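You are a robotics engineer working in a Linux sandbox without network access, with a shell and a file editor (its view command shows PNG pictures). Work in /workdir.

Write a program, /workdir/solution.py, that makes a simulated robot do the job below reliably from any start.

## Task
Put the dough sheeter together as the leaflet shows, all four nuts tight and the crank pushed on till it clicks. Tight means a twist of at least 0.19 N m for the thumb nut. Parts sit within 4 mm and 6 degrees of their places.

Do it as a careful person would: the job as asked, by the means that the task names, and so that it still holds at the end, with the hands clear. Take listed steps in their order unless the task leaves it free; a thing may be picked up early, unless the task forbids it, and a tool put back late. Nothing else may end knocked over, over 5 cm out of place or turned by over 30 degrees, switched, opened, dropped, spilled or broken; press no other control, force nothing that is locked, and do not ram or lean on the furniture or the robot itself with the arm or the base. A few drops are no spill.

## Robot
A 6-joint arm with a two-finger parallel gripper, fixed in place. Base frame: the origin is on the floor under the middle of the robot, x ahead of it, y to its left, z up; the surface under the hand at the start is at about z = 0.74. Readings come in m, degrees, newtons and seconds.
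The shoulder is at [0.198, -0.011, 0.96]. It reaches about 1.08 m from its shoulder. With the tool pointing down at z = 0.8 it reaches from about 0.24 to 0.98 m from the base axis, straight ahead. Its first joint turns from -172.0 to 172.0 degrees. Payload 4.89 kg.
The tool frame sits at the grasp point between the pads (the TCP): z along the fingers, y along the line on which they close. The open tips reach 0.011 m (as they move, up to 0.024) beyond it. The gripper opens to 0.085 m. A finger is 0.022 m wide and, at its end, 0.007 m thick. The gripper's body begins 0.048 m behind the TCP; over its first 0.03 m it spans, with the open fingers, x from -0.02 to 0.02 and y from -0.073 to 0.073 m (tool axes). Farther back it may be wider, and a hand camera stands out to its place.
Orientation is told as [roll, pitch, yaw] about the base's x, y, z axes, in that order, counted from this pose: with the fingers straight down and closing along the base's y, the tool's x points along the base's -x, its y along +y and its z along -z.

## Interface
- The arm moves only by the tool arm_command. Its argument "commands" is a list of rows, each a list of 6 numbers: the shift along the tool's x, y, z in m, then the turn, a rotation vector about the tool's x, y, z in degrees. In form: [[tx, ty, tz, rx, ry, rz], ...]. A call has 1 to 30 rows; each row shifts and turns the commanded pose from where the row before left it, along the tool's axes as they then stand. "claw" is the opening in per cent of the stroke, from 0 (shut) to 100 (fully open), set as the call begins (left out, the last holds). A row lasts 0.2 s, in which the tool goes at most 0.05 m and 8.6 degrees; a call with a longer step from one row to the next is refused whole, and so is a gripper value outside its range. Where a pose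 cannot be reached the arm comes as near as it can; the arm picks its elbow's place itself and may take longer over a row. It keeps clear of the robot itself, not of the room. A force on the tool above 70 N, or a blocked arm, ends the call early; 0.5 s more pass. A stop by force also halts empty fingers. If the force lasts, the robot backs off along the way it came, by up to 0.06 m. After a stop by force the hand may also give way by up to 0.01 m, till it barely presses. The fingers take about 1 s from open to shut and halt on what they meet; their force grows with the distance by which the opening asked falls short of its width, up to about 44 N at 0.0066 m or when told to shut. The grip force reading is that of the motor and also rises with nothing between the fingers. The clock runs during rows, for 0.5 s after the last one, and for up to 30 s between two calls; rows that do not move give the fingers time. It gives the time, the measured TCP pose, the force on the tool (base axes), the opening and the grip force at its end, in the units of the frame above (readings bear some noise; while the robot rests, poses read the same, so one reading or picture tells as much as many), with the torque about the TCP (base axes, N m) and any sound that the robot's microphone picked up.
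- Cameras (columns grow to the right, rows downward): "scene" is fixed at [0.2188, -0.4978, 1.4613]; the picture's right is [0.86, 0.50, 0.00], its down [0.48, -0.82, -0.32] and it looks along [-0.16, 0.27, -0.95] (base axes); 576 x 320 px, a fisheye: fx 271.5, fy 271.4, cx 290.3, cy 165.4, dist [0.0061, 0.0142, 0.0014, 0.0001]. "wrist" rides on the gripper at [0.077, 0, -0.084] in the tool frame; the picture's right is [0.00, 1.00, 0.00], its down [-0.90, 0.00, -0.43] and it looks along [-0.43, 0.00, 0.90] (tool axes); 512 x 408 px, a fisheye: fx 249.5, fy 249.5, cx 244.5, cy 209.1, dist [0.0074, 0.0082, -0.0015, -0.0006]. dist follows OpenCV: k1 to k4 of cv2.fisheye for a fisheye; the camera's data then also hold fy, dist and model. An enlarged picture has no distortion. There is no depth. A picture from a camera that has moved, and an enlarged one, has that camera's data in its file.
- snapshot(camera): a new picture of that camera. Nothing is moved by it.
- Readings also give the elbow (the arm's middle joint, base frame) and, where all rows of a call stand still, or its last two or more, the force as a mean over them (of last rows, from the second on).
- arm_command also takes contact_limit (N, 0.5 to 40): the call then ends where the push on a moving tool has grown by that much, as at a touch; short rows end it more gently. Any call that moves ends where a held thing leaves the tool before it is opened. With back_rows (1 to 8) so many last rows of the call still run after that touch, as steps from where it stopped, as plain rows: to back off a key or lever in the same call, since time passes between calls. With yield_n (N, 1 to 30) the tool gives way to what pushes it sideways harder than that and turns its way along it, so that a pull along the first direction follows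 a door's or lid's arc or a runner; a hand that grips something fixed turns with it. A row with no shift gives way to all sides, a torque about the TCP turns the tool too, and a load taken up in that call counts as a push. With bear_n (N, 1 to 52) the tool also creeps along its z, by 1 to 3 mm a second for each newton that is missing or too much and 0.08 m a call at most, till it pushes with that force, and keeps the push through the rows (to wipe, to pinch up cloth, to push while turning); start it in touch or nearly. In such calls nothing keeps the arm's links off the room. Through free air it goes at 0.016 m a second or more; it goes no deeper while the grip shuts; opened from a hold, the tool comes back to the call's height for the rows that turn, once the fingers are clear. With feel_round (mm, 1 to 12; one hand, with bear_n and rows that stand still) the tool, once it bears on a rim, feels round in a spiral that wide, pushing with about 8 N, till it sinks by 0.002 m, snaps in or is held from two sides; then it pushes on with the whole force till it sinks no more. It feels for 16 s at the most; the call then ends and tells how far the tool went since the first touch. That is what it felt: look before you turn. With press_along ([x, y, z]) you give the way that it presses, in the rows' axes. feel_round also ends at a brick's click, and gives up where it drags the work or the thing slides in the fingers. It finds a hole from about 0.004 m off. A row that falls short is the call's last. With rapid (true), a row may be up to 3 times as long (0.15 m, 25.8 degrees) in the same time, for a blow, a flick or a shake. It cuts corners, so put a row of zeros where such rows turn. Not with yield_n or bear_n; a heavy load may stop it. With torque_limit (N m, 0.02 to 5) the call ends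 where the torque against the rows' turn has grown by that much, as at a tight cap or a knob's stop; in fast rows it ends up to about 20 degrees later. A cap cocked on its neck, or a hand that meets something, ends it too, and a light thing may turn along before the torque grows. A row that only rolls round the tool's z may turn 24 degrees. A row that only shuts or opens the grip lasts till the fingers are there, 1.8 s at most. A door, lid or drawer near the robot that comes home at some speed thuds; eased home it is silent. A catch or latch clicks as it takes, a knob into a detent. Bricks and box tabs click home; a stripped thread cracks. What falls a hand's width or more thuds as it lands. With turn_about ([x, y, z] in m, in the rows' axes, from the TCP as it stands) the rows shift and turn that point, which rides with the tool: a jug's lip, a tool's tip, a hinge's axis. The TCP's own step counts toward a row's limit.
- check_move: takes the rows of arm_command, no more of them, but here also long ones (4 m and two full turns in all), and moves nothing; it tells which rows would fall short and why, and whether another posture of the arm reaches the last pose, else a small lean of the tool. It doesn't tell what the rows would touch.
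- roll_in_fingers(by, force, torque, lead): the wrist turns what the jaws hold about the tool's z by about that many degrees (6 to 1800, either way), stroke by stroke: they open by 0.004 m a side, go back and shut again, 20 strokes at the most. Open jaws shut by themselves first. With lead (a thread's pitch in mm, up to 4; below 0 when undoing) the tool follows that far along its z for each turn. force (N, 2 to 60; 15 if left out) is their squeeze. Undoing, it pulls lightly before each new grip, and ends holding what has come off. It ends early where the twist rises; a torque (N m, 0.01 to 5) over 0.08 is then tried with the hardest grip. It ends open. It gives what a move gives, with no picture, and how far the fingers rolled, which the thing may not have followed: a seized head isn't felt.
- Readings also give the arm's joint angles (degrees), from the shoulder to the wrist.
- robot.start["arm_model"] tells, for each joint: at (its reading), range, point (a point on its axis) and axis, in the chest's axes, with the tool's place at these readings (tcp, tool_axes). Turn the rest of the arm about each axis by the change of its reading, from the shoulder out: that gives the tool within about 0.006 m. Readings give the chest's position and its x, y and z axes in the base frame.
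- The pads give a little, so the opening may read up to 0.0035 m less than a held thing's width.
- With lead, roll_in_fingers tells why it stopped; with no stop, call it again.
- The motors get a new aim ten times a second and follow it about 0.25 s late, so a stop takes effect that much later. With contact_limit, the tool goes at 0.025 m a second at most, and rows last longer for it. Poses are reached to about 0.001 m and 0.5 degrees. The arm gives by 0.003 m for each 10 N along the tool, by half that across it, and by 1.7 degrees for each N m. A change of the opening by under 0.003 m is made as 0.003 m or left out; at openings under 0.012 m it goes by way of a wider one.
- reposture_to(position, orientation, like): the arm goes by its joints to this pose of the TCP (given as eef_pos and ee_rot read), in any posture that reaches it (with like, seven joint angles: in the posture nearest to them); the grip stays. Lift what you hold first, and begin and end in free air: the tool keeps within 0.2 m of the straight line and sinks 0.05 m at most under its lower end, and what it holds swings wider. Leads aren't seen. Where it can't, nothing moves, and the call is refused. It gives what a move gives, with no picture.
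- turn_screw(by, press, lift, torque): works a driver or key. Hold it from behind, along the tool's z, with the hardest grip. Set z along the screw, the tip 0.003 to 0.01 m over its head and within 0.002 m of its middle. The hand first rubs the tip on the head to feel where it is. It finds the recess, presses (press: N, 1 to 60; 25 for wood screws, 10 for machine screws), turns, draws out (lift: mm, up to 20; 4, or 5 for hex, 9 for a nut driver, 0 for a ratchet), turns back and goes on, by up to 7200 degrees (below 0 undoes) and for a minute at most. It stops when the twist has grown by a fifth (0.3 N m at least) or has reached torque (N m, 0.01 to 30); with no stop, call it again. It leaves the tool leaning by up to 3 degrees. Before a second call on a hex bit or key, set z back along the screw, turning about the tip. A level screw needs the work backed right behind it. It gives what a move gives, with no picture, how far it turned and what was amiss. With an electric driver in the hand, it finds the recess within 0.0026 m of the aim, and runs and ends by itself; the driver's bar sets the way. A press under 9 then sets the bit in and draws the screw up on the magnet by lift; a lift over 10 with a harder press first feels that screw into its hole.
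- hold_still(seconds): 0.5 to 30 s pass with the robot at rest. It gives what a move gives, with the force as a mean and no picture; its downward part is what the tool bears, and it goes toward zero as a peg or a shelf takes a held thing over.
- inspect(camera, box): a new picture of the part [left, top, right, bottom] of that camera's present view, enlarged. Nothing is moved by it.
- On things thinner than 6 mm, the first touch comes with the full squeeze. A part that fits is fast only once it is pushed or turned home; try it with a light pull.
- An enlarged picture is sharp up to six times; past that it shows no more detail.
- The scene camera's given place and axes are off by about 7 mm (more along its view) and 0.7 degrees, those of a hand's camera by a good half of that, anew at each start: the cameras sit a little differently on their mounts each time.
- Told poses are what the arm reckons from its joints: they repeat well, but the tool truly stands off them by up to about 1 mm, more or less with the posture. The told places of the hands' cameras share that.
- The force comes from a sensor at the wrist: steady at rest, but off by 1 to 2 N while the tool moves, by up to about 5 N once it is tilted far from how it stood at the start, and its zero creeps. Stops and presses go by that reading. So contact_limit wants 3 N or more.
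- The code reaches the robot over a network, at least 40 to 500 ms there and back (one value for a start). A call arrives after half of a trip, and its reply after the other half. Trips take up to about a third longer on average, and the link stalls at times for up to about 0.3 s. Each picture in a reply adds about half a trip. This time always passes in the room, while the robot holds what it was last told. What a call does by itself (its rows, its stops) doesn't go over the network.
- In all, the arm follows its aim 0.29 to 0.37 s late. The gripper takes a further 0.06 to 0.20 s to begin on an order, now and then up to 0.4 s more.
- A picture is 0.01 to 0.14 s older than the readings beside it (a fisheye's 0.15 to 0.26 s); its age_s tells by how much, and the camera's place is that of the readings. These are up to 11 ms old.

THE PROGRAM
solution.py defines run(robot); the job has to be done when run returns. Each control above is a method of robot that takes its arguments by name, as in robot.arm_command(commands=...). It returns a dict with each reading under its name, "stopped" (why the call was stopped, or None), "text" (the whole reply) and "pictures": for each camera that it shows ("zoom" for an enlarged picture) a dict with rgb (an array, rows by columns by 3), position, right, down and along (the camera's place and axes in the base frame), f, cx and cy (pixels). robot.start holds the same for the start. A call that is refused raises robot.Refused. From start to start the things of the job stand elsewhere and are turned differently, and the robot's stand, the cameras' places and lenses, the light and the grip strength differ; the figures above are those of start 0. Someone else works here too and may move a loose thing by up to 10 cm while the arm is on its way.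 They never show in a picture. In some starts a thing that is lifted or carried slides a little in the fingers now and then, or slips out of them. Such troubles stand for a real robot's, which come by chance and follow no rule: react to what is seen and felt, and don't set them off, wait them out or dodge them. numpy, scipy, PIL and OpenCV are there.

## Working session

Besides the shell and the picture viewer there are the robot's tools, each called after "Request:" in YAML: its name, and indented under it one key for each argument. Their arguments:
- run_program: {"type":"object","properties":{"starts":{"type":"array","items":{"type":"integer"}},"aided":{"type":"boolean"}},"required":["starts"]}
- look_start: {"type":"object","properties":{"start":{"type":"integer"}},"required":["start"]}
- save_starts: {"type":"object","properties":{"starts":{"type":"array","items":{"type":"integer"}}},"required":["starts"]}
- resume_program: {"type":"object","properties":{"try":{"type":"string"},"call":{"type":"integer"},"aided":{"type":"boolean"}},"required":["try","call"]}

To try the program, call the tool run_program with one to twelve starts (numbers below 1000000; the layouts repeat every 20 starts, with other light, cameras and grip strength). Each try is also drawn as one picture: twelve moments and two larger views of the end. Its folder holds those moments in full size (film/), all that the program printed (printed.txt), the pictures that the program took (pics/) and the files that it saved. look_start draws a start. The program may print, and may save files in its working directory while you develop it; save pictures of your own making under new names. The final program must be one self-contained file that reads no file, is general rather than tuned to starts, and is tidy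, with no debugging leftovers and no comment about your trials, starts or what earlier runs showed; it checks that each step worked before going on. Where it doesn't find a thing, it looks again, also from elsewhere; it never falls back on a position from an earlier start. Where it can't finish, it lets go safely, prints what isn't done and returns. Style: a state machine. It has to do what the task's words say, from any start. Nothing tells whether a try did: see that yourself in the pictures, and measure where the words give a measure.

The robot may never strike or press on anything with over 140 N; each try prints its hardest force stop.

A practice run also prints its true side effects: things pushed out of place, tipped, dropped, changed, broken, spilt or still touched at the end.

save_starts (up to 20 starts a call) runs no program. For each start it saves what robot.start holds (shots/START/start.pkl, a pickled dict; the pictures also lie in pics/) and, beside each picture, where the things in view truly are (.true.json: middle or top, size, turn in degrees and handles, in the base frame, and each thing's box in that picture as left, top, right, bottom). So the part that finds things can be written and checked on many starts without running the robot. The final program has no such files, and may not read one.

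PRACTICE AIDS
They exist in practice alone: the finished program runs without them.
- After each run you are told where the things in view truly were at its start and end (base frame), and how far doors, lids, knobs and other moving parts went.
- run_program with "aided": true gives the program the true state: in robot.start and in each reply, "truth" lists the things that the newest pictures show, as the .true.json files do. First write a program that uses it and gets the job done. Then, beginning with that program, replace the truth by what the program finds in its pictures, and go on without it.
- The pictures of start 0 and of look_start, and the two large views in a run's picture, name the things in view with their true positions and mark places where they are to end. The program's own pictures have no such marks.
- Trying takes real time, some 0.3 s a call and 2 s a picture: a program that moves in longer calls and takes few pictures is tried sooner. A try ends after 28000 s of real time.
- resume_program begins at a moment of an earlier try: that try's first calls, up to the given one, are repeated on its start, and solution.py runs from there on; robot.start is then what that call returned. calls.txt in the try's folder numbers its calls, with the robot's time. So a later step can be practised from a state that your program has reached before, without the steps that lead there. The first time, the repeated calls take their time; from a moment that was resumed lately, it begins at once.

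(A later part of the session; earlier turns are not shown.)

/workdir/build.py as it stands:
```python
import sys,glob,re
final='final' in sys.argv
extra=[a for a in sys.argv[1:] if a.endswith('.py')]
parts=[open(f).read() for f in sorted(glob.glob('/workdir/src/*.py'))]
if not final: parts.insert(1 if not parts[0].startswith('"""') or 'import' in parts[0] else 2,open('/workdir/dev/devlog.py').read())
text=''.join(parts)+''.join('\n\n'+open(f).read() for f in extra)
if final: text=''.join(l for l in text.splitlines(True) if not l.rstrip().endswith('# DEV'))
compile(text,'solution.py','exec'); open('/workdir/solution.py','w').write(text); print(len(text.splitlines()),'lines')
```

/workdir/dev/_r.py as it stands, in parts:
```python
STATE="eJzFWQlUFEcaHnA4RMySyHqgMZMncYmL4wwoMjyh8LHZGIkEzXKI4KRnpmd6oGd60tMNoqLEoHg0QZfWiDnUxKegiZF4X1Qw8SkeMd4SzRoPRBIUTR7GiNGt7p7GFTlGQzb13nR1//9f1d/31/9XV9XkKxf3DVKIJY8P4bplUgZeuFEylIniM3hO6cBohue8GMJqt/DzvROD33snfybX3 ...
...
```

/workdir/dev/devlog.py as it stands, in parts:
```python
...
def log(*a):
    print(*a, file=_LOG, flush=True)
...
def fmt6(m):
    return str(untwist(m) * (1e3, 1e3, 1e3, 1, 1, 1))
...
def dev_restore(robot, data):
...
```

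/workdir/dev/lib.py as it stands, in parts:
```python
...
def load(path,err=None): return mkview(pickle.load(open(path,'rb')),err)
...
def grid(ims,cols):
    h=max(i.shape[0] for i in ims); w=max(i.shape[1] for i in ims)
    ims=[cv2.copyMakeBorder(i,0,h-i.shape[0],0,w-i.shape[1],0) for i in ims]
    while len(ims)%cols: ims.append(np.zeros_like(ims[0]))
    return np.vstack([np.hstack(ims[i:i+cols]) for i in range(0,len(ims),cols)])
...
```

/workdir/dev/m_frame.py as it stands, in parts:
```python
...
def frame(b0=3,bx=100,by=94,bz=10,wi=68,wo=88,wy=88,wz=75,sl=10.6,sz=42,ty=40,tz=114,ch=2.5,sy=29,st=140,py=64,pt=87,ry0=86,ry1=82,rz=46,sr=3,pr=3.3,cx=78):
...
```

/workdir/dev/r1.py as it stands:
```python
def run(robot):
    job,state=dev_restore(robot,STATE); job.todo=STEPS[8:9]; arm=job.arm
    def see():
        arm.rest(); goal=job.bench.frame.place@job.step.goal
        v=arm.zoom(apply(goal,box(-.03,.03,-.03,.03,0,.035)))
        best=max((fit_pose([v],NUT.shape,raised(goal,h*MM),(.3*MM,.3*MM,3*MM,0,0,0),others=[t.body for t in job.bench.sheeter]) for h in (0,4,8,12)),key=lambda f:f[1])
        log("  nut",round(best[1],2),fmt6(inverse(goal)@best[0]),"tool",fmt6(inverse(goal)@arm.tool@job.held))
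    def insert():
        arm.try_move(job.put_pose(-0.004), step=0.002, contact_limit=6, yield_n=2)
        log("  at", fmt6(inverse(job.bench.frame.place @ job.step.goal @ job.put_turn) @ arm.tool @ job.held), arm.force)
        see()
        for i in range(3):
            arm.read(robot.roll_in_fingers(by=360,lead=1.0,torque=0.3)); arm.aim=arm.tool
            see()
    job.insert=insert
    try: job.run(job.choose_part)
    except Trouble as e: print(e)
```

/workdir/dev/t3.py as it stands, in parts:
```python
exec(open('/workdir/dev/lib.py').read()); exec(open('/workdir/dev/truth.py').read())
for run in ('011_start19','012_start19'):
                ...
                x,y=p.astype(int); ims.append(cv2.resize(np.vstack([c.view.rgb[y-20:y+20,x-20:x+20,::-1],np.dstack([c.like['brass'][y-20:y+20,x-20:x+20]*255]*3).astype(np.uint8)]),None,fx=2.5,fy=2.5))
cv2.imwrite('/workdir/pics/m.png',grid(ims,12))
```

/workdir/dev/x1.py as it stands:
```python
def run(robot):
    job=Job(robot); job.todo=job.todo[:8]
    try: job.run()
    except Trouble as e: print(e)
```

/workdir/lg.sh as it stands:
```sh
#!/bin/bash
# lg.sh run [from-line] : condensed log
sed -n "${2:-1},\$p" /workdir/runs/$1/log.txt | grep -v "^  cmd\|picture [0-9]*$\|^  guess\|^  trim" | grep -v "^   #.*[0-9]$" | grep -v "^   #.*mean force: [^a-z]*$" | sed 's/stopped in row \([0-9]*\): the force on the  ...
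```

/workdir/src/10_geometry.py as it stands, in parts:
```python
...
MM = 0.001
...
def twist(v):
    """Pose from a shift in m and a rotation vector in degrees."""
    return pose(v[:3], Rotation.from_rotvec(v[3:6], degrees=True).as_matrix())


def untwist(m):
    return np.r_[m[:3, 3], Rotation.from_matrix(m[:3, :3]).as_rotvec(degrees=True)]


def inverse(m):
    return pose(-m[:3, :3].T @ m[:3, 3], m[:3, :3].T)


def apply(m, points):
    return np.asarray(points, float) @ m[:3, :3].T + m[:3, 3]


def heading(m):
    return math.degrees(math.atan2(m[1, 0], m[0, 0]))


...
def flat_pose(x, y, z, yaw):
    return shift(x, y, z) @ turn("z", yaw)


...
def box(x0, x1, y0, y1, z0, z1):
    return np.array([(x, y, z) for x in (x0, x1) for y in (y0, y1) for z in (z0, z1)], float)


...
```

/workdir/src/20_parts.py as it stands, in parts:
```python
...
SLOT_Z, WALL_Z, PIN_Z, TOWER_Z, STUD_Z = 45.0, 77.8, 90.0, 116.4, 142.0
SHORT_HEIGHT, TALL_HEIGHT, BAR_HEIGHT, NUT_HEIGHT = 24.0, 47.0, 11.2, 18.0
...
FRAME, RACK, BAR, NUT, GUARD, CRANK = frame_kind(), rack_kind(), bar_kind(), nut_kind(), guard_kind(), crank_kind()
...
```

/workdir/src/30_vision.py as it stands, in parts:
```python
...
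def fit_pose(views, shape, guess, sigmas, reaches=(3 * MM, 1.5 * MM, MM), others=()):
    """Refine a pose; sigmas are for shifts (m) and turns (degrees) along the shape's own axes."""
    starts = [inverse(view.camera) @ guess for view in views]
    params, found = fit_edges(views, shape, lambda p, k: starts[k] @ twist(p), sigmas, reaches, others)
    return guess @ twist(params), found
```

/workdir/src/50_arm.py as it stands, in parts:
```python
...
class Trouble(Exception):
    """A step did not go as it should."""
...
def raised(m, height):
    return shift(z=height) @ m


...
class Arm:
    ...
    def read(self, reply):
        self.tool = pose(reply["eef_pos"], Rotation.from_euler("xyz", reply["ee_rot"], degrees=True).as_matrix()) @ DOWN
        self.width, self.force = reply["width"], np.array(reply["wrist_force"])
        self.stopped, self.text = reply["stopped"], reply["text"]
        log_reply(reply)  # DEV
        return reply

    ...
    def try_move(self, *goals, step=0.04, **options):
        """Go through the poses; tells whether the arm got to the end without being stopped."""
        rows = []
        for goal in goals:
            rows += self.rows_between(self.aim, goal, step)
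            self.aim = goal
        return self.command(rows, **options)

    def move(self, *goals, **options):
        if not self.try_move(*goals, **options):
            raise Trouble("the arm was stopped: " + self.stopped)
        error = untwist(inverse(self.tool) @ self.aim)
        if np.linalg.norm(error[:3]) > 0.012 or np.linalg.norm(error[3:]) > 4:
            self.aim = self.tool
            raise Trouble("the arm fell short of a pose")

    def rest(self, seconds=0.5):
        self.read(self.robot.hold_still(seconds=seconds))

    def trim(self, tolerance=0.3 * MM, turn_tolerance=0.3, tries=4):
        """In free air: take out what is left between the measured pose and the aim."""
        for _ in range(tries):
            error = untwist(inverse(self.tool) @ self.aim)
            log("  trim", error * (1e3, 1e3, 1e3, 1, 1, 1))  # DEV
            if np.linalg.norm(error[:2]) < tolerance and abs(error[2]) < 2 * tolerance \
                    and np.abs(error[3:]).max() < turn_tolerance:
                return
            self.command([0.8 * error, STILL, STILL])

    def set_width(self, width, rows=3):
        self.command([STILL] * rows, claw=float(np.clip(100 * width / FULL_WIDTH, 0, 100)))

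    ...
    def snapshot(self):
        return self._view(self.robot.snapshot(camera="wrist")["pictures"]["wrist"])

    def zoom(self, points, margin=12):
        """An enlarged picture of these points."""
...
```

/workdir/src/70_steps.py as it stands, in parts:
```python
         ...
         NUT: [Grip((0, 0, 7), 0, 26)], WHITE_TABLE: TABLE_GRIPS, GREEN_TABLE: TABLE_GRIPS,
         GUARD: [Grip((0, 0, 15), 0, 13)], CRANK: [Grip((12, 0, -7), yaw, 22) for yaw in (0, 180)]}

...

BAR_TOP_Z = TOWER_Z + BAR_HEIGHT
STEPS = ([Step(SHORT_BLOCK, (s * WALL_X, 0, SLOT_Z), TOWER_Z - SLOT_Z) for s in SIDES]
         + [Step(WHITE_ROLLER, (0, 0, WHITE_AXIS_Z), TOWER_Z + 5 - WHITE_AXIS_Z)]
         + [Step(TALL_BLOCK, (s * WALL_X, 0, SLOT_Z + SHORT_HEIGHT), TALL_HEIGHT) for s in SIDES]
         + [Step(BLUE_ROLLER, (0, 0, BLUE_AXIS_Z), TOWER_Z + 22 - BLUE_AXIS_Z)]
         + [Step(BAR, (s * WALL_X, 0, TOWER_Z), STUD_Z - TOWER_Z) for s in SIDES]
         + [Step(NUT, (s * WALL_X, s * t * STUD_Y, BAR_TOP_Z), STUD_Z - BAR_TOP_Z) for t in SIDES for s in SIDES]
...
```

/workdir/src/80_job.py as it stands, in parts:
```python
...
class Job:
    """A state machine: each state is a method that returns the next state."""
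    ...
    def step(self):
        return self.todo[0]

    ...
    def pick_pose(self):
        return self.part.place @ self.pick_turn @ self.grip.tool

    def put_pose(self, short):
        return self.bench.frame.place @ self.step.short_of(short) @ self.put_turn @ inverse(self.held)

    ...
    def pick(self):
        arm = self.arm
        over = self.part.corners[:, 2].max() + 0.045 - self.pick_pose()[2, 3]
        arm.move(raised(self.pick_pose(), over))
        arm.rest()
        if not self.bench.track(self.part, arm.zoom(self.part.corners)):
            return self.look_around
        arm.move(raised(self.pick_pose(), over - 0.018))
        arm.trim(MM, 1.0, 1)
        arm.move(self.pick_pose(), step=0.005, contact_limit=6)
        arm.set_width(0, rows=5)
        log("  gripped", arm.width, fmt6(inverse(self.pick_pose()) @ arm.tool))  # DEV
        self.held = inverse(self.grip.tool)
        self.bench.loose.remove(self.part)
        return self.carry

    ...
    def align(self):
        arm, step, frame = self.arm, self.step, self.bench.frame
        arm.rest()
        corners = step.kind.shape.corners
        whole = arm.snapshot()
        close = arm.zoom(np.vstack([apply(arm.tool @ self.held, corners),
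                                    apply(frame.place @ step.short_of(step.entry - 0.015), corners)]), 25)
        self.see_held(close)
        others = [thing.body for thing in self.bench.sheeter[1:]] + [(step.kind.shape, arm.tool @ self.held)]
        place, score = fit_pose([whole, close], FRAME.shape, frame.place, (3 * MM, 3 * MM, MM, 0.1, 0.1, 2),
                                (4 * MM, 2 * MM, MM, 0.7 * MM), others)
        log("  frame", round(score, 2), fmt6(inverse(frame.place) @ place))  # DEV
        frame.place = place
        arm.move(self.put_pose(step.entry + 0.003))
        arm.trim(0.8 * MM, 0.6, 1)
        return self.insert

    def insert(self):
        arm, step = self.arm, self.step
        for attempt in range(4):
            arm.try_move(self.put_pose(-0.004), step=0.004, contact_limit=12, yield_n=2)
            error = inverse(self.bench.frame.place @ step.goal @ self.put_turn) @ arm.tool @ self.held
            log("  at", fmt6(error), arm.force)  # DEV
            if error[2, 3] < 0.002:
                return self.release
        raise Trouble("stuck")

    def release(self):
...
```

Request:
resume_program:
  try: "015_start19"
  call: 221

```text
start 19: the program ran to its end; ended at 333 s after 1 calls; force stops 0; side effects: none; picture: runs/016_start19/film.png
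truly, at the start (base frame, m): sheeter frame middle [0.434, -0.428, 0.811], turned -133.0 degrees; short bearing block middle [0.449, -0.08, 0.752], turned 29.0 degrees; tall bearing block middle [0.392, -0.191, 0.763], turned -150.0 degrees; clamp bar middle [0.632, -0.248, 0.751], turned -30.0 degrees; short bearing block middle [0.303, -0.554, 0.752], turned 4.0 degrees; tall bearing block middle [0.051, -0.491, 0.763], turned 50.0 degrees; clamp bar middle [0.248, -0.411, 0.751], turned 114.0 degrees; white roller middle [0.601, -0.178, 0.771], turned -50.0 degrees; blue roller middle [0.542, -0.117, 0.771], turned -50.0 degrees; green dough table middle [0.804, -0.242, 0.753], turned -108.0 degrees; white dough table middle [0.171, -0.619, 0.753], turned 57.0 degrees; finger guard middle [0.088, -0.541, 0.756], turned -135.0 degrees; thumb nut middle [0.377, -0.582, 0.749], turned 118.0 degrees; thumb nut middle [0.493, -0.569, 0.749], turned -123.0 degrees; thumb nut middle [0.396, -0.638, 0.749], turned -161.0 degrees; thumb nut middle [0.145, -0.399, 0.749], turned -121.0 degrees
truly, at the end (base frame, m): sheeter frame middle [0.434, -0.428, 0.811], turned -133.0 degrees; short bearing block middle [0.381, -0.486, 0.797], turned 47.0 degrees; tall bearing block middle [0.395, -0.189, 0.763], turned -151.0 degrees; clamp bar middle [0.632, -0.248, 0.751], turned -30.0 degrees; short bearing block middle [0.487, -0.372, 0.797], turned 47.0 degrees; tall bearing block middle [0.051, -0.491, 0.763], turned 50.0 degrees; clamp bar middle [0.248, -0.411, 0.751], turned 114.0 degrees; white roller middle [0.436, -0.427, 0.802], turned -43.0 degrees; blue roller middle [0.542, -0.117, 0.771], turned -50.0 degrees; green dough table middle [0.804, -0.242, 0.753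], turned -108.0 degrees; white dough table middle [0.171, -0.619, 0.753], turned 57.0 degrees; finger guard middle [0.088, -0.541, 0.756], turned -135.0 degrees; thumb nut middle [0.377, -0.582, 0.749], turned 118.0 degrees; thumb nut middle [0.493, -0.569, 0.749], turned -123.0 degrees; thumb nut middle [0.396, -0.638, 0.749], turned -161.0 degrees; thumb nut middle [0.145, -0.399, 0.749], turned -121.0 degrees
the arm fell short of a pose
```

```bash
cd /workdir; python3 - <<'E'
s=open('src/50_arm.py').read()
a=s.index("    def move(self"); b=s.index("    def set_width")
s=s[:a]+'''    def move(self, *goals, **options):
        """Go through the poses in free air. What is then left to the aim shows how far the two have drifted apart."""
        if not self.try_move(*goals, **options):
            raise Trouble("the arm was stopped: " + self.stopped)
        error = untwist(inverse(self.aim) @ self.tool)
        off = max(np.linalg.norm(error[:3]) / MM, np.linalg.norm(error[3:]) / 0.7)
        log("  off", error * (1e3, 1e3, 1e3, 1, 1, 1))  # DEV
        self.aim = self.aim @ twist(error * (1.0 if off > 1.5 else 0.3))
        if off > 12:
            raise Trouble("the arm fell short of a pose")
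        return off

    def move_exactly(self, goal, **options):
        if self.move(goal, **options) > 1.1:
            self.move(goal)

    def rest(self, seconds=0.5):
        self.read(self.robot.hold_still(seconds=seconds))

'''+s[b:]
open('src/50_arm.py','w').write(s)
s=open('src/80_job.py').read()
s=s.replace('''        arm.move(raised(self.pick_pose(), over - 0.018))
        arm.trim(MM, 1.0, 1)
''','''        arm.move_exactly(raised(self.pick_pose(), over - 0.018))
''').replace('''        arm.move(self.put_pose(step.entry + 0.003))
        arm.trim(0.8 * MM, 0.6, 1)
''','''        arm.move_exactly(self.put_pose(step.entry + 0.003))
''')
open('src/80_job.py','w').write(s)
s=open('dev/r1.py').read()
s=s.replace("job,state=dev_restore(robot,STATE); job.todo=STEPS[8:9]; arm=job.arm","job=Job(robot); job.todo=[STEPS[6],STEPS[8]]; arm=job.arm; plain=job.insert").replace("    def insert():\n","    def insert():\n        if job.step.kind is not NUT: return plain()\n").replace("job.run(job.choose_part)","job.run()")
open('dev/x2.py','w').write(s)
E
sed -i 's/\^  trim/^  off/' lg.sh; python3 build.py dev/x2.py
```

```text
1327 lines
```

Request:
run_program:
  starts: [19]

```text
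start 19: the program ran to its end; ended at 211 s after 90 calls; force stops 0; side effects: none; picture: runs/017_start19/film.png
truly, at the start (base frame, m): sheeter frame middle [0.434, -0.428, 0.811], turned -133.0 degrees; short bearing block middle [0.449, -0.08, 0.752], turned 29.0 degrees; tall bearing block middle [0.392, -0.191, 0.763], turned -150.0 degrees; clamp bar middle [0.632, -0.248, 0.751], turned -30.0 degrees; short bearing block middle [0.303, -0.554, 0.752], turned 4.0 degrees; tall bearing block middle [0.051, -0.491, 0.763], turned 50.0 degrees; clamp bar middle [0.248, -0.411, 0.751], turned 114.0 degrees; white roller middle [0.601, -0.178, 0.771], turned -50.0 degrees; blue roller middle [0.542, -0.117, 0.771], turned -50.0 degrees; green dough table middle [0.804, -0.242, 0.753], turned -108.0 degrees; white dough table middle [0.171, -0.619, 0.753], turned 57.0 degrees; finger guard middle [0.088, -0.541, 0.756], turned -135.0 degrees; thumb nut middle [0.377, -0.582, 0.749], turned 118.0 degrees; thumb nut middle [0.493, -0.569, 0.749], turned -123.0 degrees; thumb nut middle [0.396, -0.638, 0.749], turned -161.0 degrees; thumb nut middle [0.145, -0.399, 0.749], turned -121.0 degrees
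truly, at the end (base frame, m): sheeter frame middle [0.434, -0.428, 0.811], turned -133.0 degrees; short bearing block middle [0.449, -0.08, 0.752], turned 29.0 degrees; tall bearing block middle [0.392, -0.191, 0.763], turned -150.0 degrees; clamp bar middle [0.487, -0.371, 0.868], turned -133.0 degrees; short bearing block middle [0.303, -0.554, 0.752], turned 4.0 degrees; tall bearing block middle [0.051, -0.491, 0.763], turned 50.0 degrees; clamp bar middle [0.248, -0.411, 0.751], turned 114.0 degrees; white roller middle [0.601, -0.178, 0.771], turned -50.0 degrees; blue roller middle [0.542, -0.117, 0.771], turned -50.0 degrees; green dough table middle [0.804, -0.242, 0.753], turned -108.0 degrees; white dough table middle [0.171, -0.619, 0.753], turned 57.0 degrees; finger guard middle [0.088, -0.541, 0.756], turned -135.0 degrees; thumb nut middle [0.377, -0.582, 0.749], turned 118.0 degrees; thumb nut middle [0.508, -0.391, 0.881], turned -110.0 degrees; thumb nut middle [0.396, -0.638, 0.749], turned -161.0 degrees; thumb nut middle [0.145, -0.399, 0.749], turned -121.0 degrees
```

```bash
cd /workdir; n=$(grep -n "choose_part thumb" runs/017_start19/log.txt | head -1 | cut -d: -f1); ./lg.sh 017_start19 $n 420; grep "  off" runs/017_start19/log.txt | tail -14; tail -14 runs/017_start19/calls.txt; ls runs/017_start19/v*.pkl | tail -1
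```

```text
== choose_part thumb nut call 61
  grip 8.0 0.044000000000000004 7.4
== approach thumb nut call 61
  track thumb nut 0.77 [ 0.45 -0.56 -0.05  0.    0.    0.  ]
== pick thumb nut call 64
  track thumb nut 0.76 [-0.08  0.14 -0.05  0.    0.    0.  ]
  gripped 0.0255 [0.49 0.65 0.3  0.1  0.   0.  ]
== carry thumb nut call 70
  held 0.69 [-1.24  0.02  0.47  0.02 -1.3  -0.05]
== align thumb nut call 74
  held 0.67 [-0.27  0.01  0.32  0.01 -0.15 -0.05]
  frame 0.72 [ 0.31 -0.09 -0.01  0.09 -0.06 -0.23]
== insert thumb nut call 78
   #79 t=116.1 [0.5081, -0.3907, 0.9049] [0.1, 1.5, -43.0] F [0.1, -0.2, 1.1] M [-0.01, -0.06, 0.05] w 0.0252 39.3 q6 -11.0 CONTACT row 9
  at [0.76 0.44 6.4  0.23 0.11 0.32] [ 0.1 -0.2  1.1]
  nut 0.77 [-0.14  0.23  7.51  0.    0.    0.  ] tool [-0.32  0.87  6.28  0.22  0.42 90.29]
  nut 0.8 [-0.36  0.12  6.47  0.    0.    0.  ] tool [-0.49  0.98  5.66 -0.07  0.4  90.09]
  nut 0.79 [-0.15  0.06  5.58  0.    0.    0.  ] tool [-0.04  1.27  4.9  -0.95 -0.05 90.88]
  nut 0.8 [-0.12  0.05  4.36  0.    0.    0.  ] tool [ 0.04  1.24  3.51 -1.19 -0.42 90.83]
  off [ 0.11  0.63  0.08  0.   -0.1   0.1 ]
  off [-0.08  0.32 -0.47  0.   -0.1   0.14]
  off [ 0.28  0.34  0.48  0.    0.   -0.36]
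  off [ 0.42  0.23 -0.16 -0.   -0.1  -0.25]
  off [-0.36  0.02  0.2   0.15 -0.   -0.07]
  off [-0.05 -0.16  0.47 -0.11  0.09  0.03]
  off [ 0.2   0.22 -0.93 -0.11  0.09  0.03]
  off [-0.3  -0.14 -0.04  0.1   0.    0.  ]
  off [ 0.24  0.03 -0.09  0.1   0.    0.  ]
  off [0.05 0.14 0.27 0.1  0.   0.  ]
  off [0.43 0.52 0.3  0.1  0.   0.  ]
  off [0.41 0.62 0.51 0.07 0.   0.  ]
  off [ 0.15 -0.36 -0.37 -0.17  0.17 -0.05]
  off [-0.11  0.02 -0.4  -0.22  0.11 -0.33]
77 112.7 s inspect
78 113.7 s arm_command
79 116.1 s arm_command
80 117.2 s hold_still
81 117.2 s inspect
82 147.0 s roll_in_fingers
83 148.0 s hold_still
84 148.1 s inspect
85 178.2 s roll_in_fingers
86 179.2 s hold_still
87 179.3 s inspect
88 209.6 s roll_in_fingers
89 210.7 s hold_still
90 210.7 s inspect
runs/017_start19/v030.pkl
```

```bash
cd /workdir; grep "^   #8[2589] " runs/017_start19/log.txt | cut -c1-500; cat > dev/show.py <<'E'
exec(open('/workdir/dev/lib.py').read())
run=sys.argv[1]; size=int(sys.argv[2]); cols=int(sys.argv[3]); ims=[]
for n in sys.argv[4:]:
    im=pickle.load(open(f'/workdir/runs/{run}/v{int(n):03d}.pkl','rb'))['rgb'][...,::-1]; k=size/max(im.shape[:2])
    im=cv2.resize(im,None,fx=k,fy=k,interpolation=cv2.INTER_AREA); cv2.putText(im,n,(4,16),0,.55,(0,255,255),1,cv2.LINE_AA); ims.append(im)
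cv2.imwrite('/workdir/pics/m.png',grid(ims,cols))
E
python3 dev/show.py 017_start19 400 3 23 26 27 28 29 30
```

```text
   #82 t=147.0 [0.5082, -0.3909, 0.9044] [0.0, 1.6, -43.2] F [-0.2, 0.1, 0.2] M [0.0, -0.01, 0.0] w 0.0372 0.2 q6 -10.7 mean force: [-0.2, -0.02, 0.23] fingers rolled: 360.0 strokes: 4
   #85 t=178.2 [0.5086, -0.3911, 0.9036] [-0.8, 1.9, -42.4] F [0.3, 0.0, 0.5] M [-0.01, 0.07, 0.01] w 0.0372 0.1 q6 -11.1 mean force: [0.22, -0.17, 0.34] fingers rolled: 360.0 strokes: 4
   #88 t=209.6 [0.509, -0.3908, 0.9022] [-1.2, 1.8, -42.5] F [-0.5, 0.2, 0.4] M [-0.03, -0.04, -0.01] w 0.0372 0.2 q6 -10.9 mean force: [-0.46, 0.04, 0.34] fingers rolled: 360.0 strokes: 4
   #89 t=210.7 [0.509, -0.3908, 0.9022] [-1.2, 1.8, -42.5] F [-0.4, 0.1, 0.2] M [-0.02, -0.02, -0.01] w 0.0372 0.1 q6 -10.9 mean force: [-0.41, 0.19, 0.3]
```

View /workdir/pics/m.png

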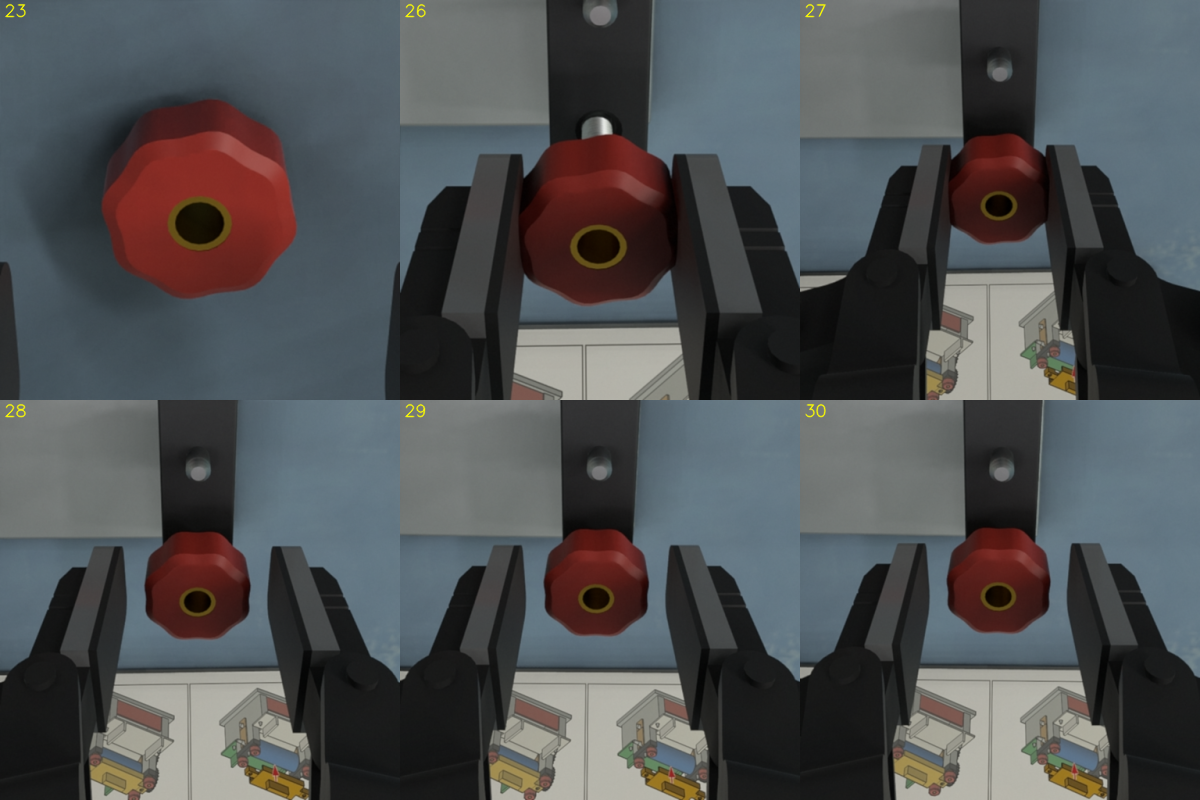

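```bash
cd /workdir; ls -l --time-style=full-iso runs/017_start19/{v000.pkl,v026.pkl,v027.pkl,v028.pkl,v029.pkl,v030.pkl} | cut -c30-; sed -i 's/CRANK: \[Grip((12, 0, -7), yaw, 22)/CRANK: [Grip((5, 0, -5), yaw, 22)/' src/70_steps.py
cat > dev/x3.py <<'E'
def run(robot):
    job=Job(robot); job.todo=[STEPS[i] for i in (0,1,3,4,5,6,7,9,12,13,14,15)]; arm=job.arm; plain=job.insert
    def err(): return inverse(job.bench.frame.place @ job.step.goal @ job.put_turn) @ arm.tool @ job.held
    def see():
        arm.rest(); goal=job.bench.frame.place@job.step.goal
        v=arm.zoom(apply(goal,box(-.03,.03,-.03,.03,0,.035)))
        best=max((fit_pose([v],NUT.shape,raised(goal,h*MM),(.3*MM,.3*MM,3*MM,0,0,0),others=[t.body for t in job.bench.sheeter]) for h in (0,4,8)),key=lambda f:f[1])
        log("  nut",round(best[1],2),fmt6(inverse(goal)@best[0]),"tool",fmt6(err()))
        return (inverse(goal)@best[0])[2,3]
    def insert():
        if job.step.kind is NUT:
            arm.try_move(job.put_pose(-0.004), step=0.002, contact_limit=6, yield_n=2)
            log("  at", fmt6(err()), arm.force)
            for by in (1080,1800,360):
                arm.read(robot.roll_in_fingers(by=by,lead=1.0,torque=0.3)); arm.aim=arm.tool
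                h=see(); job.held=inverse(job.grip.tool)
                arm.move_exactly(job.put_pose(h+0.004))
            return job.release
        if job.step.kind is CRANK:
            for lim in (6,12,20,30,40):
                arm.try_move(job.put_pose(-0.008), step=0.002, contact_limit=lim)
                log("  at", fmt6(err()), arm.force)
                arm.rest(); arm.zoom(apply(job.bench.frame.place,box(.07,.14,-.03,.03,.09,.13)))
                if "click" in arm.text: break
            job.release(); arm.rest(3); arm.snapshot(); return None
        return plain()
    job.insert=insert
    try: job.run()
    except Trouble as e: print(e)
E
python3 build.py dev/x3.py
```

```text
59 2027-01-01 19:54:03.472512207 +0000 runs/017_start19/v000.pkl
02 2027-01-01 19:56:18.019841143 +0000 runs/017_start19/v026.pkl
02 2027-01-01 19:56:27.218335992 +0000 runs/017_start19/v027.pkl
02 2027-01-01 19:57:21.267085981 +0000 runs/017_start19/v028.pkl
02 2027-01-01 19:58:14.893606038 +0000 runs/017_start19/v029.pkl
02 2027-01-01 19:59:09.632573500 +0000 runs/017_start19/v030.pkl
1338 lines
```

Request:
run_program:
  starts: [19,3]

```text
start 19: the program ran to its end; ended at 240 s after 163 calls; force stops 0; side effects: none; picture: runs/018_start19/film.png
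truly, at the start (base frame, m): sheeter frame middle [0.434, -0.428, 0.811], turned -133.0 degrees; short bearing block middle [0.449, -0.08, 0.752], turned 29.0 degrees; tall bearing block middle [0.392, -0.191, 0.763], turned -150.0 degrees; clamp bar middle [0.632, -0.248, 0.751], turned -30.0 degrees; short bearing block middle [0.303, -0.554, 0.752], turned 4.0 degrees; tall bearing block middle [0.051, -0.491, 0.763], turned 50.0 degrees; clamp bar middle [0.248, -0.411, 0.751], turned 114.0 degrees; white roller middle [0.601, -0.178, 0.771], turned -50.0 degrees; blue roller middle [0.542, -0.117, 0.771], turned -50.0 degrees; green dough table middle [0.804, -0.242, 0.753], turned -108.0 degrees; white dough table middle [0.171, -0.619, 0.753], turned 57.0 degrees; finger guard middle [0.088, -0.541, 0.756], turned -135.0 degrees; thumb nut middle [0.377, -0.582, 0.749], turned 118.0 degrees; thumb nut middle [0.493, -0.569, 0.749], turned -123.0 degrees; thumb nut middle [0.396, -0.638, 0.749], turned -161.0 degrees; thumb nut middle [0.145, -0.399, 0.749], turned -121.0 degrees
truly, at the end (base frame, m): sheeter frame middle [0.434, -0.428, 0.811], turned -133.0 degrees; short bearing block middle [0.381, -0.485, 0.797], turned 47.0 degrees; tall bearing block middle [0.486, -0.371, 0.833], turned -133.0 degrees; clamp bar middle [0.625, -0.252, 0.751], turned -2.0 degrees; short bearing block middle [0.487, -0.371, 0.797], turned 47.0 degrees; tall bearing block middle [0.38, -0.485, 0.833], turned 47.0 degrees; clamp bar middle [0.248, -0.411, 0.751], turned 114.0 degrees; white roller middle [0.601, -0.178, 0.771], turned -50.0 degrees; blue roller middle [0.431, -0.431, 0.849], turned -43.0 degrees; green dough table middle [0.804, -0.242, 0.753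], turned -108.0 degrees; white dough table middle [0.171, -0.619, 0.753], turned 57.0 degrees; finger guard middle [0.088, -0.541, 0.756], turned -135.0 degrees; thumb nut middle [0.377, -0.582, 0.749], turned 118.0 degrees; thumb nut middle [0.493, -0.569, 0.749], turned -123.0 degrees; thumb nut middle [0.396, -0.638, 0.749], turned -161.0 degrees; thumb nut middle [0.145, -0.399, 0.749], turned -121.0 degrees
the arm was stopped: stopped in row 7: the held thing left the tool; the commanded pose is now the measured one

start 3: the program ran to its end; ended at 688 s after 298 calls; force stops 0; side effects: sh guard is still touched; picture: runs/018_start3/film.png
truly, at the start (base frame, m): sheeter frame middle [0.514, -0.413, 0.811], turned -128.0 degrees; short bearing block middle [0.476, -0.226, 0.752], turned -69.0 degrees; tall bearing block middle [0.781, -0.362, 0.763], turned -119.0 degrees; clamp bar middle [0.686, -0.334, 0.751], turned -166.0 degrees; short bearing block middle [0.221, -0.386, 0.752], turned 139.0 degrees; tall bearing block middle [0.352, -0.501, 0.763], turned 23.0 degrees; clamp bar middle [0.473, -0.671, 0.751], turned -170.0 degrees; white roller middle [0.702, -0.087, 0.771], turned -46.0 degrees; blue roller middle [0.638, -0.032, 0.771], turned -46.0 degrees; green dough table middle [0.899, -0.242, 0.753], turned -60.0 degrees; white dough table middle [0.257, -0.71, 0.753], turned -68.0 degrees; finger guard middle [0.161, -0.535, 0.756], turned -150.0 degrees; thumb nut middle [0.733, -0.428, 0.749], turned -133.0 degrees; thumb nut middle [0.777, -0.287, 0.749], turned -37.0 degrees; thumb nut middle [0.569, -0.554, 0.749], turned 37.0 degrees; thumb nut middle [0.64, -0.542, 0.749], turned -146.0 degrees
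truly, at the end (base frame, m): sheeter frame middle [0.514, -0.413, 0.811], turned -128.0 degrees; tall bearing block middle [0.563, -0.352, 0.833], turned 52.0 degrees; clamp bar middle [0.563, -0.352, 0.868], turned -128.0 degrees; tall bearing block middle [0.466, -0.475, 0.833], turned 52.0 degrees; clamp bar middle [0.467, -0.474, 0.868], turned 52.0 degrees; blue roller middle [0.512, -0.416, 0.849], turned -38.0 degrees; green dough table middle [0.568, -0.456, 0.831], turned 52.0 degrees; white dough table middle [0.462, -0.371, 0.831], turned -128.0 degrees; finger guard middle [0.515, -0.414, 0.885], turned -128.0 degrees; thumb nut middle [0.733, -0.428, 0.749], turned -133.0 degrees; thumb nut middle [0.777, -0.287, 0.749], turned -37.0 degrees; thumb nut middle [0.443, -0.456, 0.878], turned 58.0 degrees; thumb nut middle [0.64, -0.542, 0.749], turned -146.0 degrees; sheeter crank middle [0.344, -0.336, 0.751], turned -20.0 degrees; sheeter leaflet middle [0.738, -0.646, 0.873], turned -135.0 degrees; roller rest middle [0.67, -0.06, 0.757], turned -136.0 degrees
stuck
```

```bash
cd /workdir; for r in runs/018* runs/019*; do ls -l --time-style=full-iso $r/state0000.pkl $r/log.txt| cut -c30-; done
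```

```text
1 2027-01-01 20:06:20.416475977 +0000 runs/018_start19/log.txt
1 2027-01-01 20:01:03.060724880 +0000 runs/018_start19/state0000.pkl
5 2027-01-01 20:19:33.225970052 +0000 runs/018_start3/log.txt
9 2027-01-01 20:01:02.168436832 +0000 runs/018_start3/state0000.pklls: cannot access 'runs/019*/state0000.pkl': No such file or directory
ls: cannot access 'runs/019*/log.txt': No such file or directory
```

```bash
cd /workdir; tail -22 runs/018_start19/log.txt | cut -c1-230; ./lg.sh 018_start19 | grep held | cut -c1-80; echo; n=$(grep -n "insert thumb" runs/018_start3/log.txt | head -1 | cut -d: -f1); ./lg.sh 018_start3 $n 330 | grep -v "^== \(pick\|carry\|align\|insert\|release\|approach\)"; grep "strokes" runs/018_start3/log.txt | cut -c1-520
```

```text
  off [ 0.64 -0.42 -0.73 -0.1   0.2  -0.25]
   #155 t=229.9 [0.632, -0.2484, 0.8078] [0.1, 0.1, -29.8] F [-0.3, 0.4, 0.3] M [-0.06, -0.03, 0.02] w 0.0851 0.0 q6 -6.1 mean force: [-0.18, 0.3, 0.34]
  #156 picture 47
  track clamp bar 0.92 [ 0.45  0.18 -0.02  0.    0.   -0.02]
  cmd 1 [ 0.24 -0.06 18.24  0.03 -0.06  0.09] {}
   #157 t=230.9 [0.6323, -0.2487, 0.7893] [0.1, 0.1, -29.8] F [0.1, 0.0, 0.4] M [0.0, 0.04, 0.01] w 0.0851 0.0 q6 -6.1
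  off [-0.17 -0.27 -0.25 -0.1   0.1  -0.27]
  cmd 9 [ 0.04  0.07 34.13  0.03 -0.03  0.08] {'contact_limit': 6}
   #158 t=233.5 [0.6326, -0.2486, 0.7546] [0.1, 0.1, -29.8] F [0.2, 0.0, 0.6] M [0.0, 0.04, 0.02] w 0.0851 0.0 q6 -6.1
  off [-0.38 -0.03  0.4  -0.1   0.1  -0.27]
  cmd 5 [0. 0. 0. 0. 0. 0.] {'claw': 0.0}
   #159 t=235.6 [0.6326, -0.2486, 0.7548] [0.1, 0.1, -30.1] F [-0.2, 0.0, 1.1] M [-0.04, 0.0, -0.01] w 0.0801 38.0 q6 -5.8 mean force: [-0.01, -0.01, 0.82]
  gripped 0.0801 [-0.38 -0.03  0.2  -0.1   0.1   0.03]
== carry clamp bar call 159
  cmd 5 [  0.01   0.01 -20.     0.     0.     0.  ] {}
   #160 t=237.3 [0.6318, -0.2484, 0.7752] [0.1, 0.1, -30.1] F [0.0, 0.3, -0.7] M [-0.02, 0.03, -0.02] w 0.0801 37.8 q6 -5.8
  off [ 0.53 -0.25 -0.32 -0.07  0.07  0.11]
   #161 t=238.4 [0.6318, -0.2484, 0.7751] [0.1, 0.1, -30.1] F [0.0, 0.4, -0.5] M [-0.05, 0.02, -0.02] w 0.0801 37.4 q6 -5.8 mean force: [-0.04, 0.16, -0.4]
  #162 picture 48
  held 0.77 [ 0.31 -0.09 -0.53  0.01  0.07 -0.07]
  cmd 24 [ -78.71 -146.18 -128.08    0.03    0.1   103.05] {}
   #163 t=240.4 [0.6315, -0.2479, 0.9356] [0.0, -0.1, -30.1] F [0.1, -0.1, -0.1] M [0.04, 0.01, -0.02] w 0.0333 2.0 q6 -5.8 heard: thud stopped in row 7: the held thing left the tool; the commanded pose is now the measured one
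  held 0.84 [-0.78  0.    1.21  0.03 -0.54 -0.13]
  held 0.81 [ 0.18 -0.01 -0.13 -0.02 -0.41 -0.03]
  held 0.82 [-0.1  -0.12  0.84 -0.01 -1.04 -0.11]
  held 0.82 [-0.47  0.09  0.68 -0.1  -0.05  0.3 ]
  held 0.79 [-0.59  0.04  0.08 -0.19 -0.68 -0.1 ]
  held 0.74 [ 0.43 -0.13 -0.46  0.22 -0.02  0.11]
  held 0.77 [ 0.04  0.1  -0.84 -0.24 -1.34  0.29]
  held 0.76 [-0.09 -0.02  0.06 -0.11  0.27  0.07]
  held 0.69 [ 0.44 -0.35 -0.56 -0.04 -0.17 -0.07]
  held 0.7 [-0.05  0.12  0.05  0.07 -0.01 -0.05]
  held 0.77 [ 0.31 -0.09 -0.53  0.01  0.07 -0.07]
   #163 t=240.4 [0.6315, -0.2479, 0.9356] [0.0, -0.1, -30.1] F [0.1, -0.1, -0.1]

   #212 t=390.5 [0.4443, -0.4577, 0.9055] [0.1, 1.8, -38.5] F [0.3, -0.5, 0.5] M [0.04, 0.08, 0.0] w 0.0248 44.0 q6 -24.2 CONTACT row 8
  at [ 0.38 -0.44  7.32 -0.1  -0.25 -0.2 ] [ 0.3 -0.5  0.5]
  nut 0.8 [ 0.7  -0.23  5.06  0.    0.    0.  ] tool [  -1.19   -0.76    3.73   -5.31    1.46 -179.45]
  nut 0.78 [ 0.77 -0.21  2.08  0.    0.    0.  ] tool [   0.33   -0.82    8.61    0.19   -0.64 -179.73]
   #221 t=555.9 [0.4436, -0.4572, 0.9033] [0.3, -0.2, -53.8] F [0.0, -0.3, -0.1] M [0.05, 0.03, -0.01] w 0.0364 0.1 q6 -9.3 mean force: [0.19, -0.45, -0.22] fingers rolled: 8.0 strokes: 2 stopped: the twist at the wrist rose to the torque asked for
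  nut 0.81 [ 0.31 -0.12  1.44  0.    0.    0.  ] tool [  0.21  -0.43   5.77   0.23  -0.18 -15.48]
  placed 0.75 [-0.19  0.13  1.37  0.84  0.83  0.14]
== choose_part white dough table call 228
  grip 7.3 0.024 3.5
  grip 6.9 0.024 5.0
  grip 7.3 0.024 3.6
  grip 6.9 0.024 4.9
  track white dough table 0.80 [0.82 0.21 0.14 0.   0.   0.05]
  track white dough table 0.63 [-0.36 -0.28 -0.15  0.    0.    0.05] white dough table 0.11 [  25.95  -13.79   -0.19   -0.     -0.   -172.39]
  gripped 0.006 [ 0.14  0.88 -0.24 -0.    0.5   0.05]
  held 0.7 [ 0.15  0.04  0.86  0.2  -1.11 -0.03]
  held 0.69 [ 0.33  0.27  0.11  0.06 -0.13  0.02]
  frame 0.58 [ 0.87 -1.15  0.4  -0.04 -0.02  0.06]
  at [ 0.15  0.44  0.11  0.56 -0.36 -0.14] [-1.3  2.   9.6]
  placed 0.75 [ 0.21  0.73 -0.21  0.88 -0.45 -0.27]
== choose_part green dough table call 251
  grip 6.7 0.024 5.0
  grip 7.5 0.024 3.6
  grip 6.8 0.024 5.1
  grip 7.4 0.024 -1000.0
  track green dough table 0.82 [-0.01  0.56 -0.06  0.    0.   -0.05]
  track green dough table 0.75 [ 0.18  0.18 -0.15  0.    0.    0.1 ] green dough table 0.75 [ 0.18  0.19 -0.14  0.    0.    0.1 ]
  gripped 0.006 [-0.59 -0.03 -0.45 -0.1  -0.3   0.04]
  held 0.76 [ 0.75 -0.06  0.57  0.04  0.28  0.1 ]
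  held 0.7 [ 1.08 -0.03  0.37  0.08 -0.57 -0.09]
  frame 0.73 [-0.2   0.45  0.63  0.11 -0.23 -0.16]
  at [-0.21  0.55 -1.14 -0.01 -0.    0.11] [-1.2  1.5  6.5]
  placed 0.82 [-0.02 -0.4  -1.28 -0.9  -0.13  0.05]
== choose_part finger guard call 276
  grip 7.4 0.031000000000000003 7.3
  track finger guard 0.88 [-0.15 -0.69  0.26  0.    0.   -0.07]
  track finger guard 0.78 [-0.04 -0.02 -0.03  0.    0.   -0.02]
  gripped 0.0139 [ 0.08 -0.39  0.06 -0.1   0.   -0.05]
  held 0.71 [ 0.05 -0.05 -0.04 -0.14 -0.83  0.04]
  held 0.68 [ 0.34  0.19 -0.05 -0.35  0.07 -0.04]
  frame 0.76 [ 0.25  0.26 -1.28 -0.07 -0.03  0.05]
   #295 t=681.9 [0.5149, -0.4139, 0.9076] [-0.2, 0.1, -128.2] F [0.9, -0.3, 1.6] M [0.05, 0.12, 0.05] w 0.0139 43.9 q6 73.3 CONTACT row 9
  at [-0.14  0.62  2.2   0.28 -0.5   0.17] [ 0.9 -0.3  1.6]
   #296 t=683.7 [0.515, -0.414, 0.9076] [-0.4, 0.1, -128.2] F [0.0, -0.1, 1.5] M [0.14, -0.03, 0.08] w 0.0139 44.0 q6 73.3 CONTACT row 4
  at [-0.12  0.62  2.2   0.08 -0.5   0.17] [ 0.  -0.1  1.5]
   #297 t=685.6 [0.5149, -0.4139, 0.9076] [-0.2, 0.2, -128.2] F [1.1, 0.0, 0.3] M [0.07, 0.03, 0.09] w 0.0139 43.6 q6 73.3 CONTACT row 4
  at [-0.21  0.62  2.2   0.28 -0.4   0.17] [1.1 0.  0.3]
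   #298 t=687.4 [0.5149, -0.4139, 0.9076] [-0.3, 0.2, -128.2] F [0.1, 0.0, 0.9] M [0.04, 0.07, 0.02] w 0.0139 43.6 q6 73.3 CONTACT row 4
  at [-0.21  0.55  2.2   0.18 -0.4   0.17] [0.1 0.  0.9]
   #213 t=458.4 [0.4435, -0.4576, 0.9021] [-0.8, -1.4, 142.2] F [0.0, -0.6, 0.1] M [0.06, 0.06, 0.0] w 0.0372 0.1 q6 154.8 mean force: [0.46, -0.3, -0.07] fingers rolled: 1080.0 strokes: 7
   #217 t=534.5 [0.4441, -0.4568, 0.9061] [0.4, 0.0, 141.9] F [0.1, -0.8, -0.5] M [0.11, 0.07, 0.0] w 0.0372 0.1 q6 155.3 mean force: [0.04, -0.69, -0.56] fingers rolled: 1080.0 strokes: 7
   #221 t=555.9 [0.4436, -0.4572, 0.9033] [0.3, -0.2, -53.8] F [0.0, -0.3, -0.1] M [0.05, 0.03, -0.01] w 0.0364 0.1 q6 -9.3 mean force: [0.19, -0.45, -0.22] fingers rolled: 8.0 strokes: 2 stopped: the twist at the wrist rose to the torque asked for
```

```bash
cd /workdir; python3 - <<'E'
s=open('src/70_steps.py').read()
s=s.replace("BAR_TOP_Z = TOWER_Z + BAR_HEIGHT\n","BAR_TOP_Z = 128.8\n")
open('src/70_steps.py','w').write(s)
s=open('src/80_job.py').read()
s=s.replace("fit_pose([whole, close], FRAME.shape, frame.place, (","fit_pose([whole, close], FRAME.shape, flat_pose(*frame.place[:2, 3], self.bench.z, heading(frame.place)), (")
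s=s.replace("if error[2, 3] < 0.002:","if error[2, 3] < 0.003:")
open('src/80_job.py','w').write(s)
E
sed -i 's/(0,1,3,4,5,6,7,9,12,13,14,15)/(0,1,3,4,5,6,7,15)/' dev/x3.py; python3 build.py dev/x3.py; (for i in 1 2 3 4 5 6; do sleep 40; top -b -n 2 -d 3 | tail -n +1 | awk '/^top/{c++} c==2' | head -16; done > /tmp/top.txt 2>&1 &) 
```

```text
1338 lines
```

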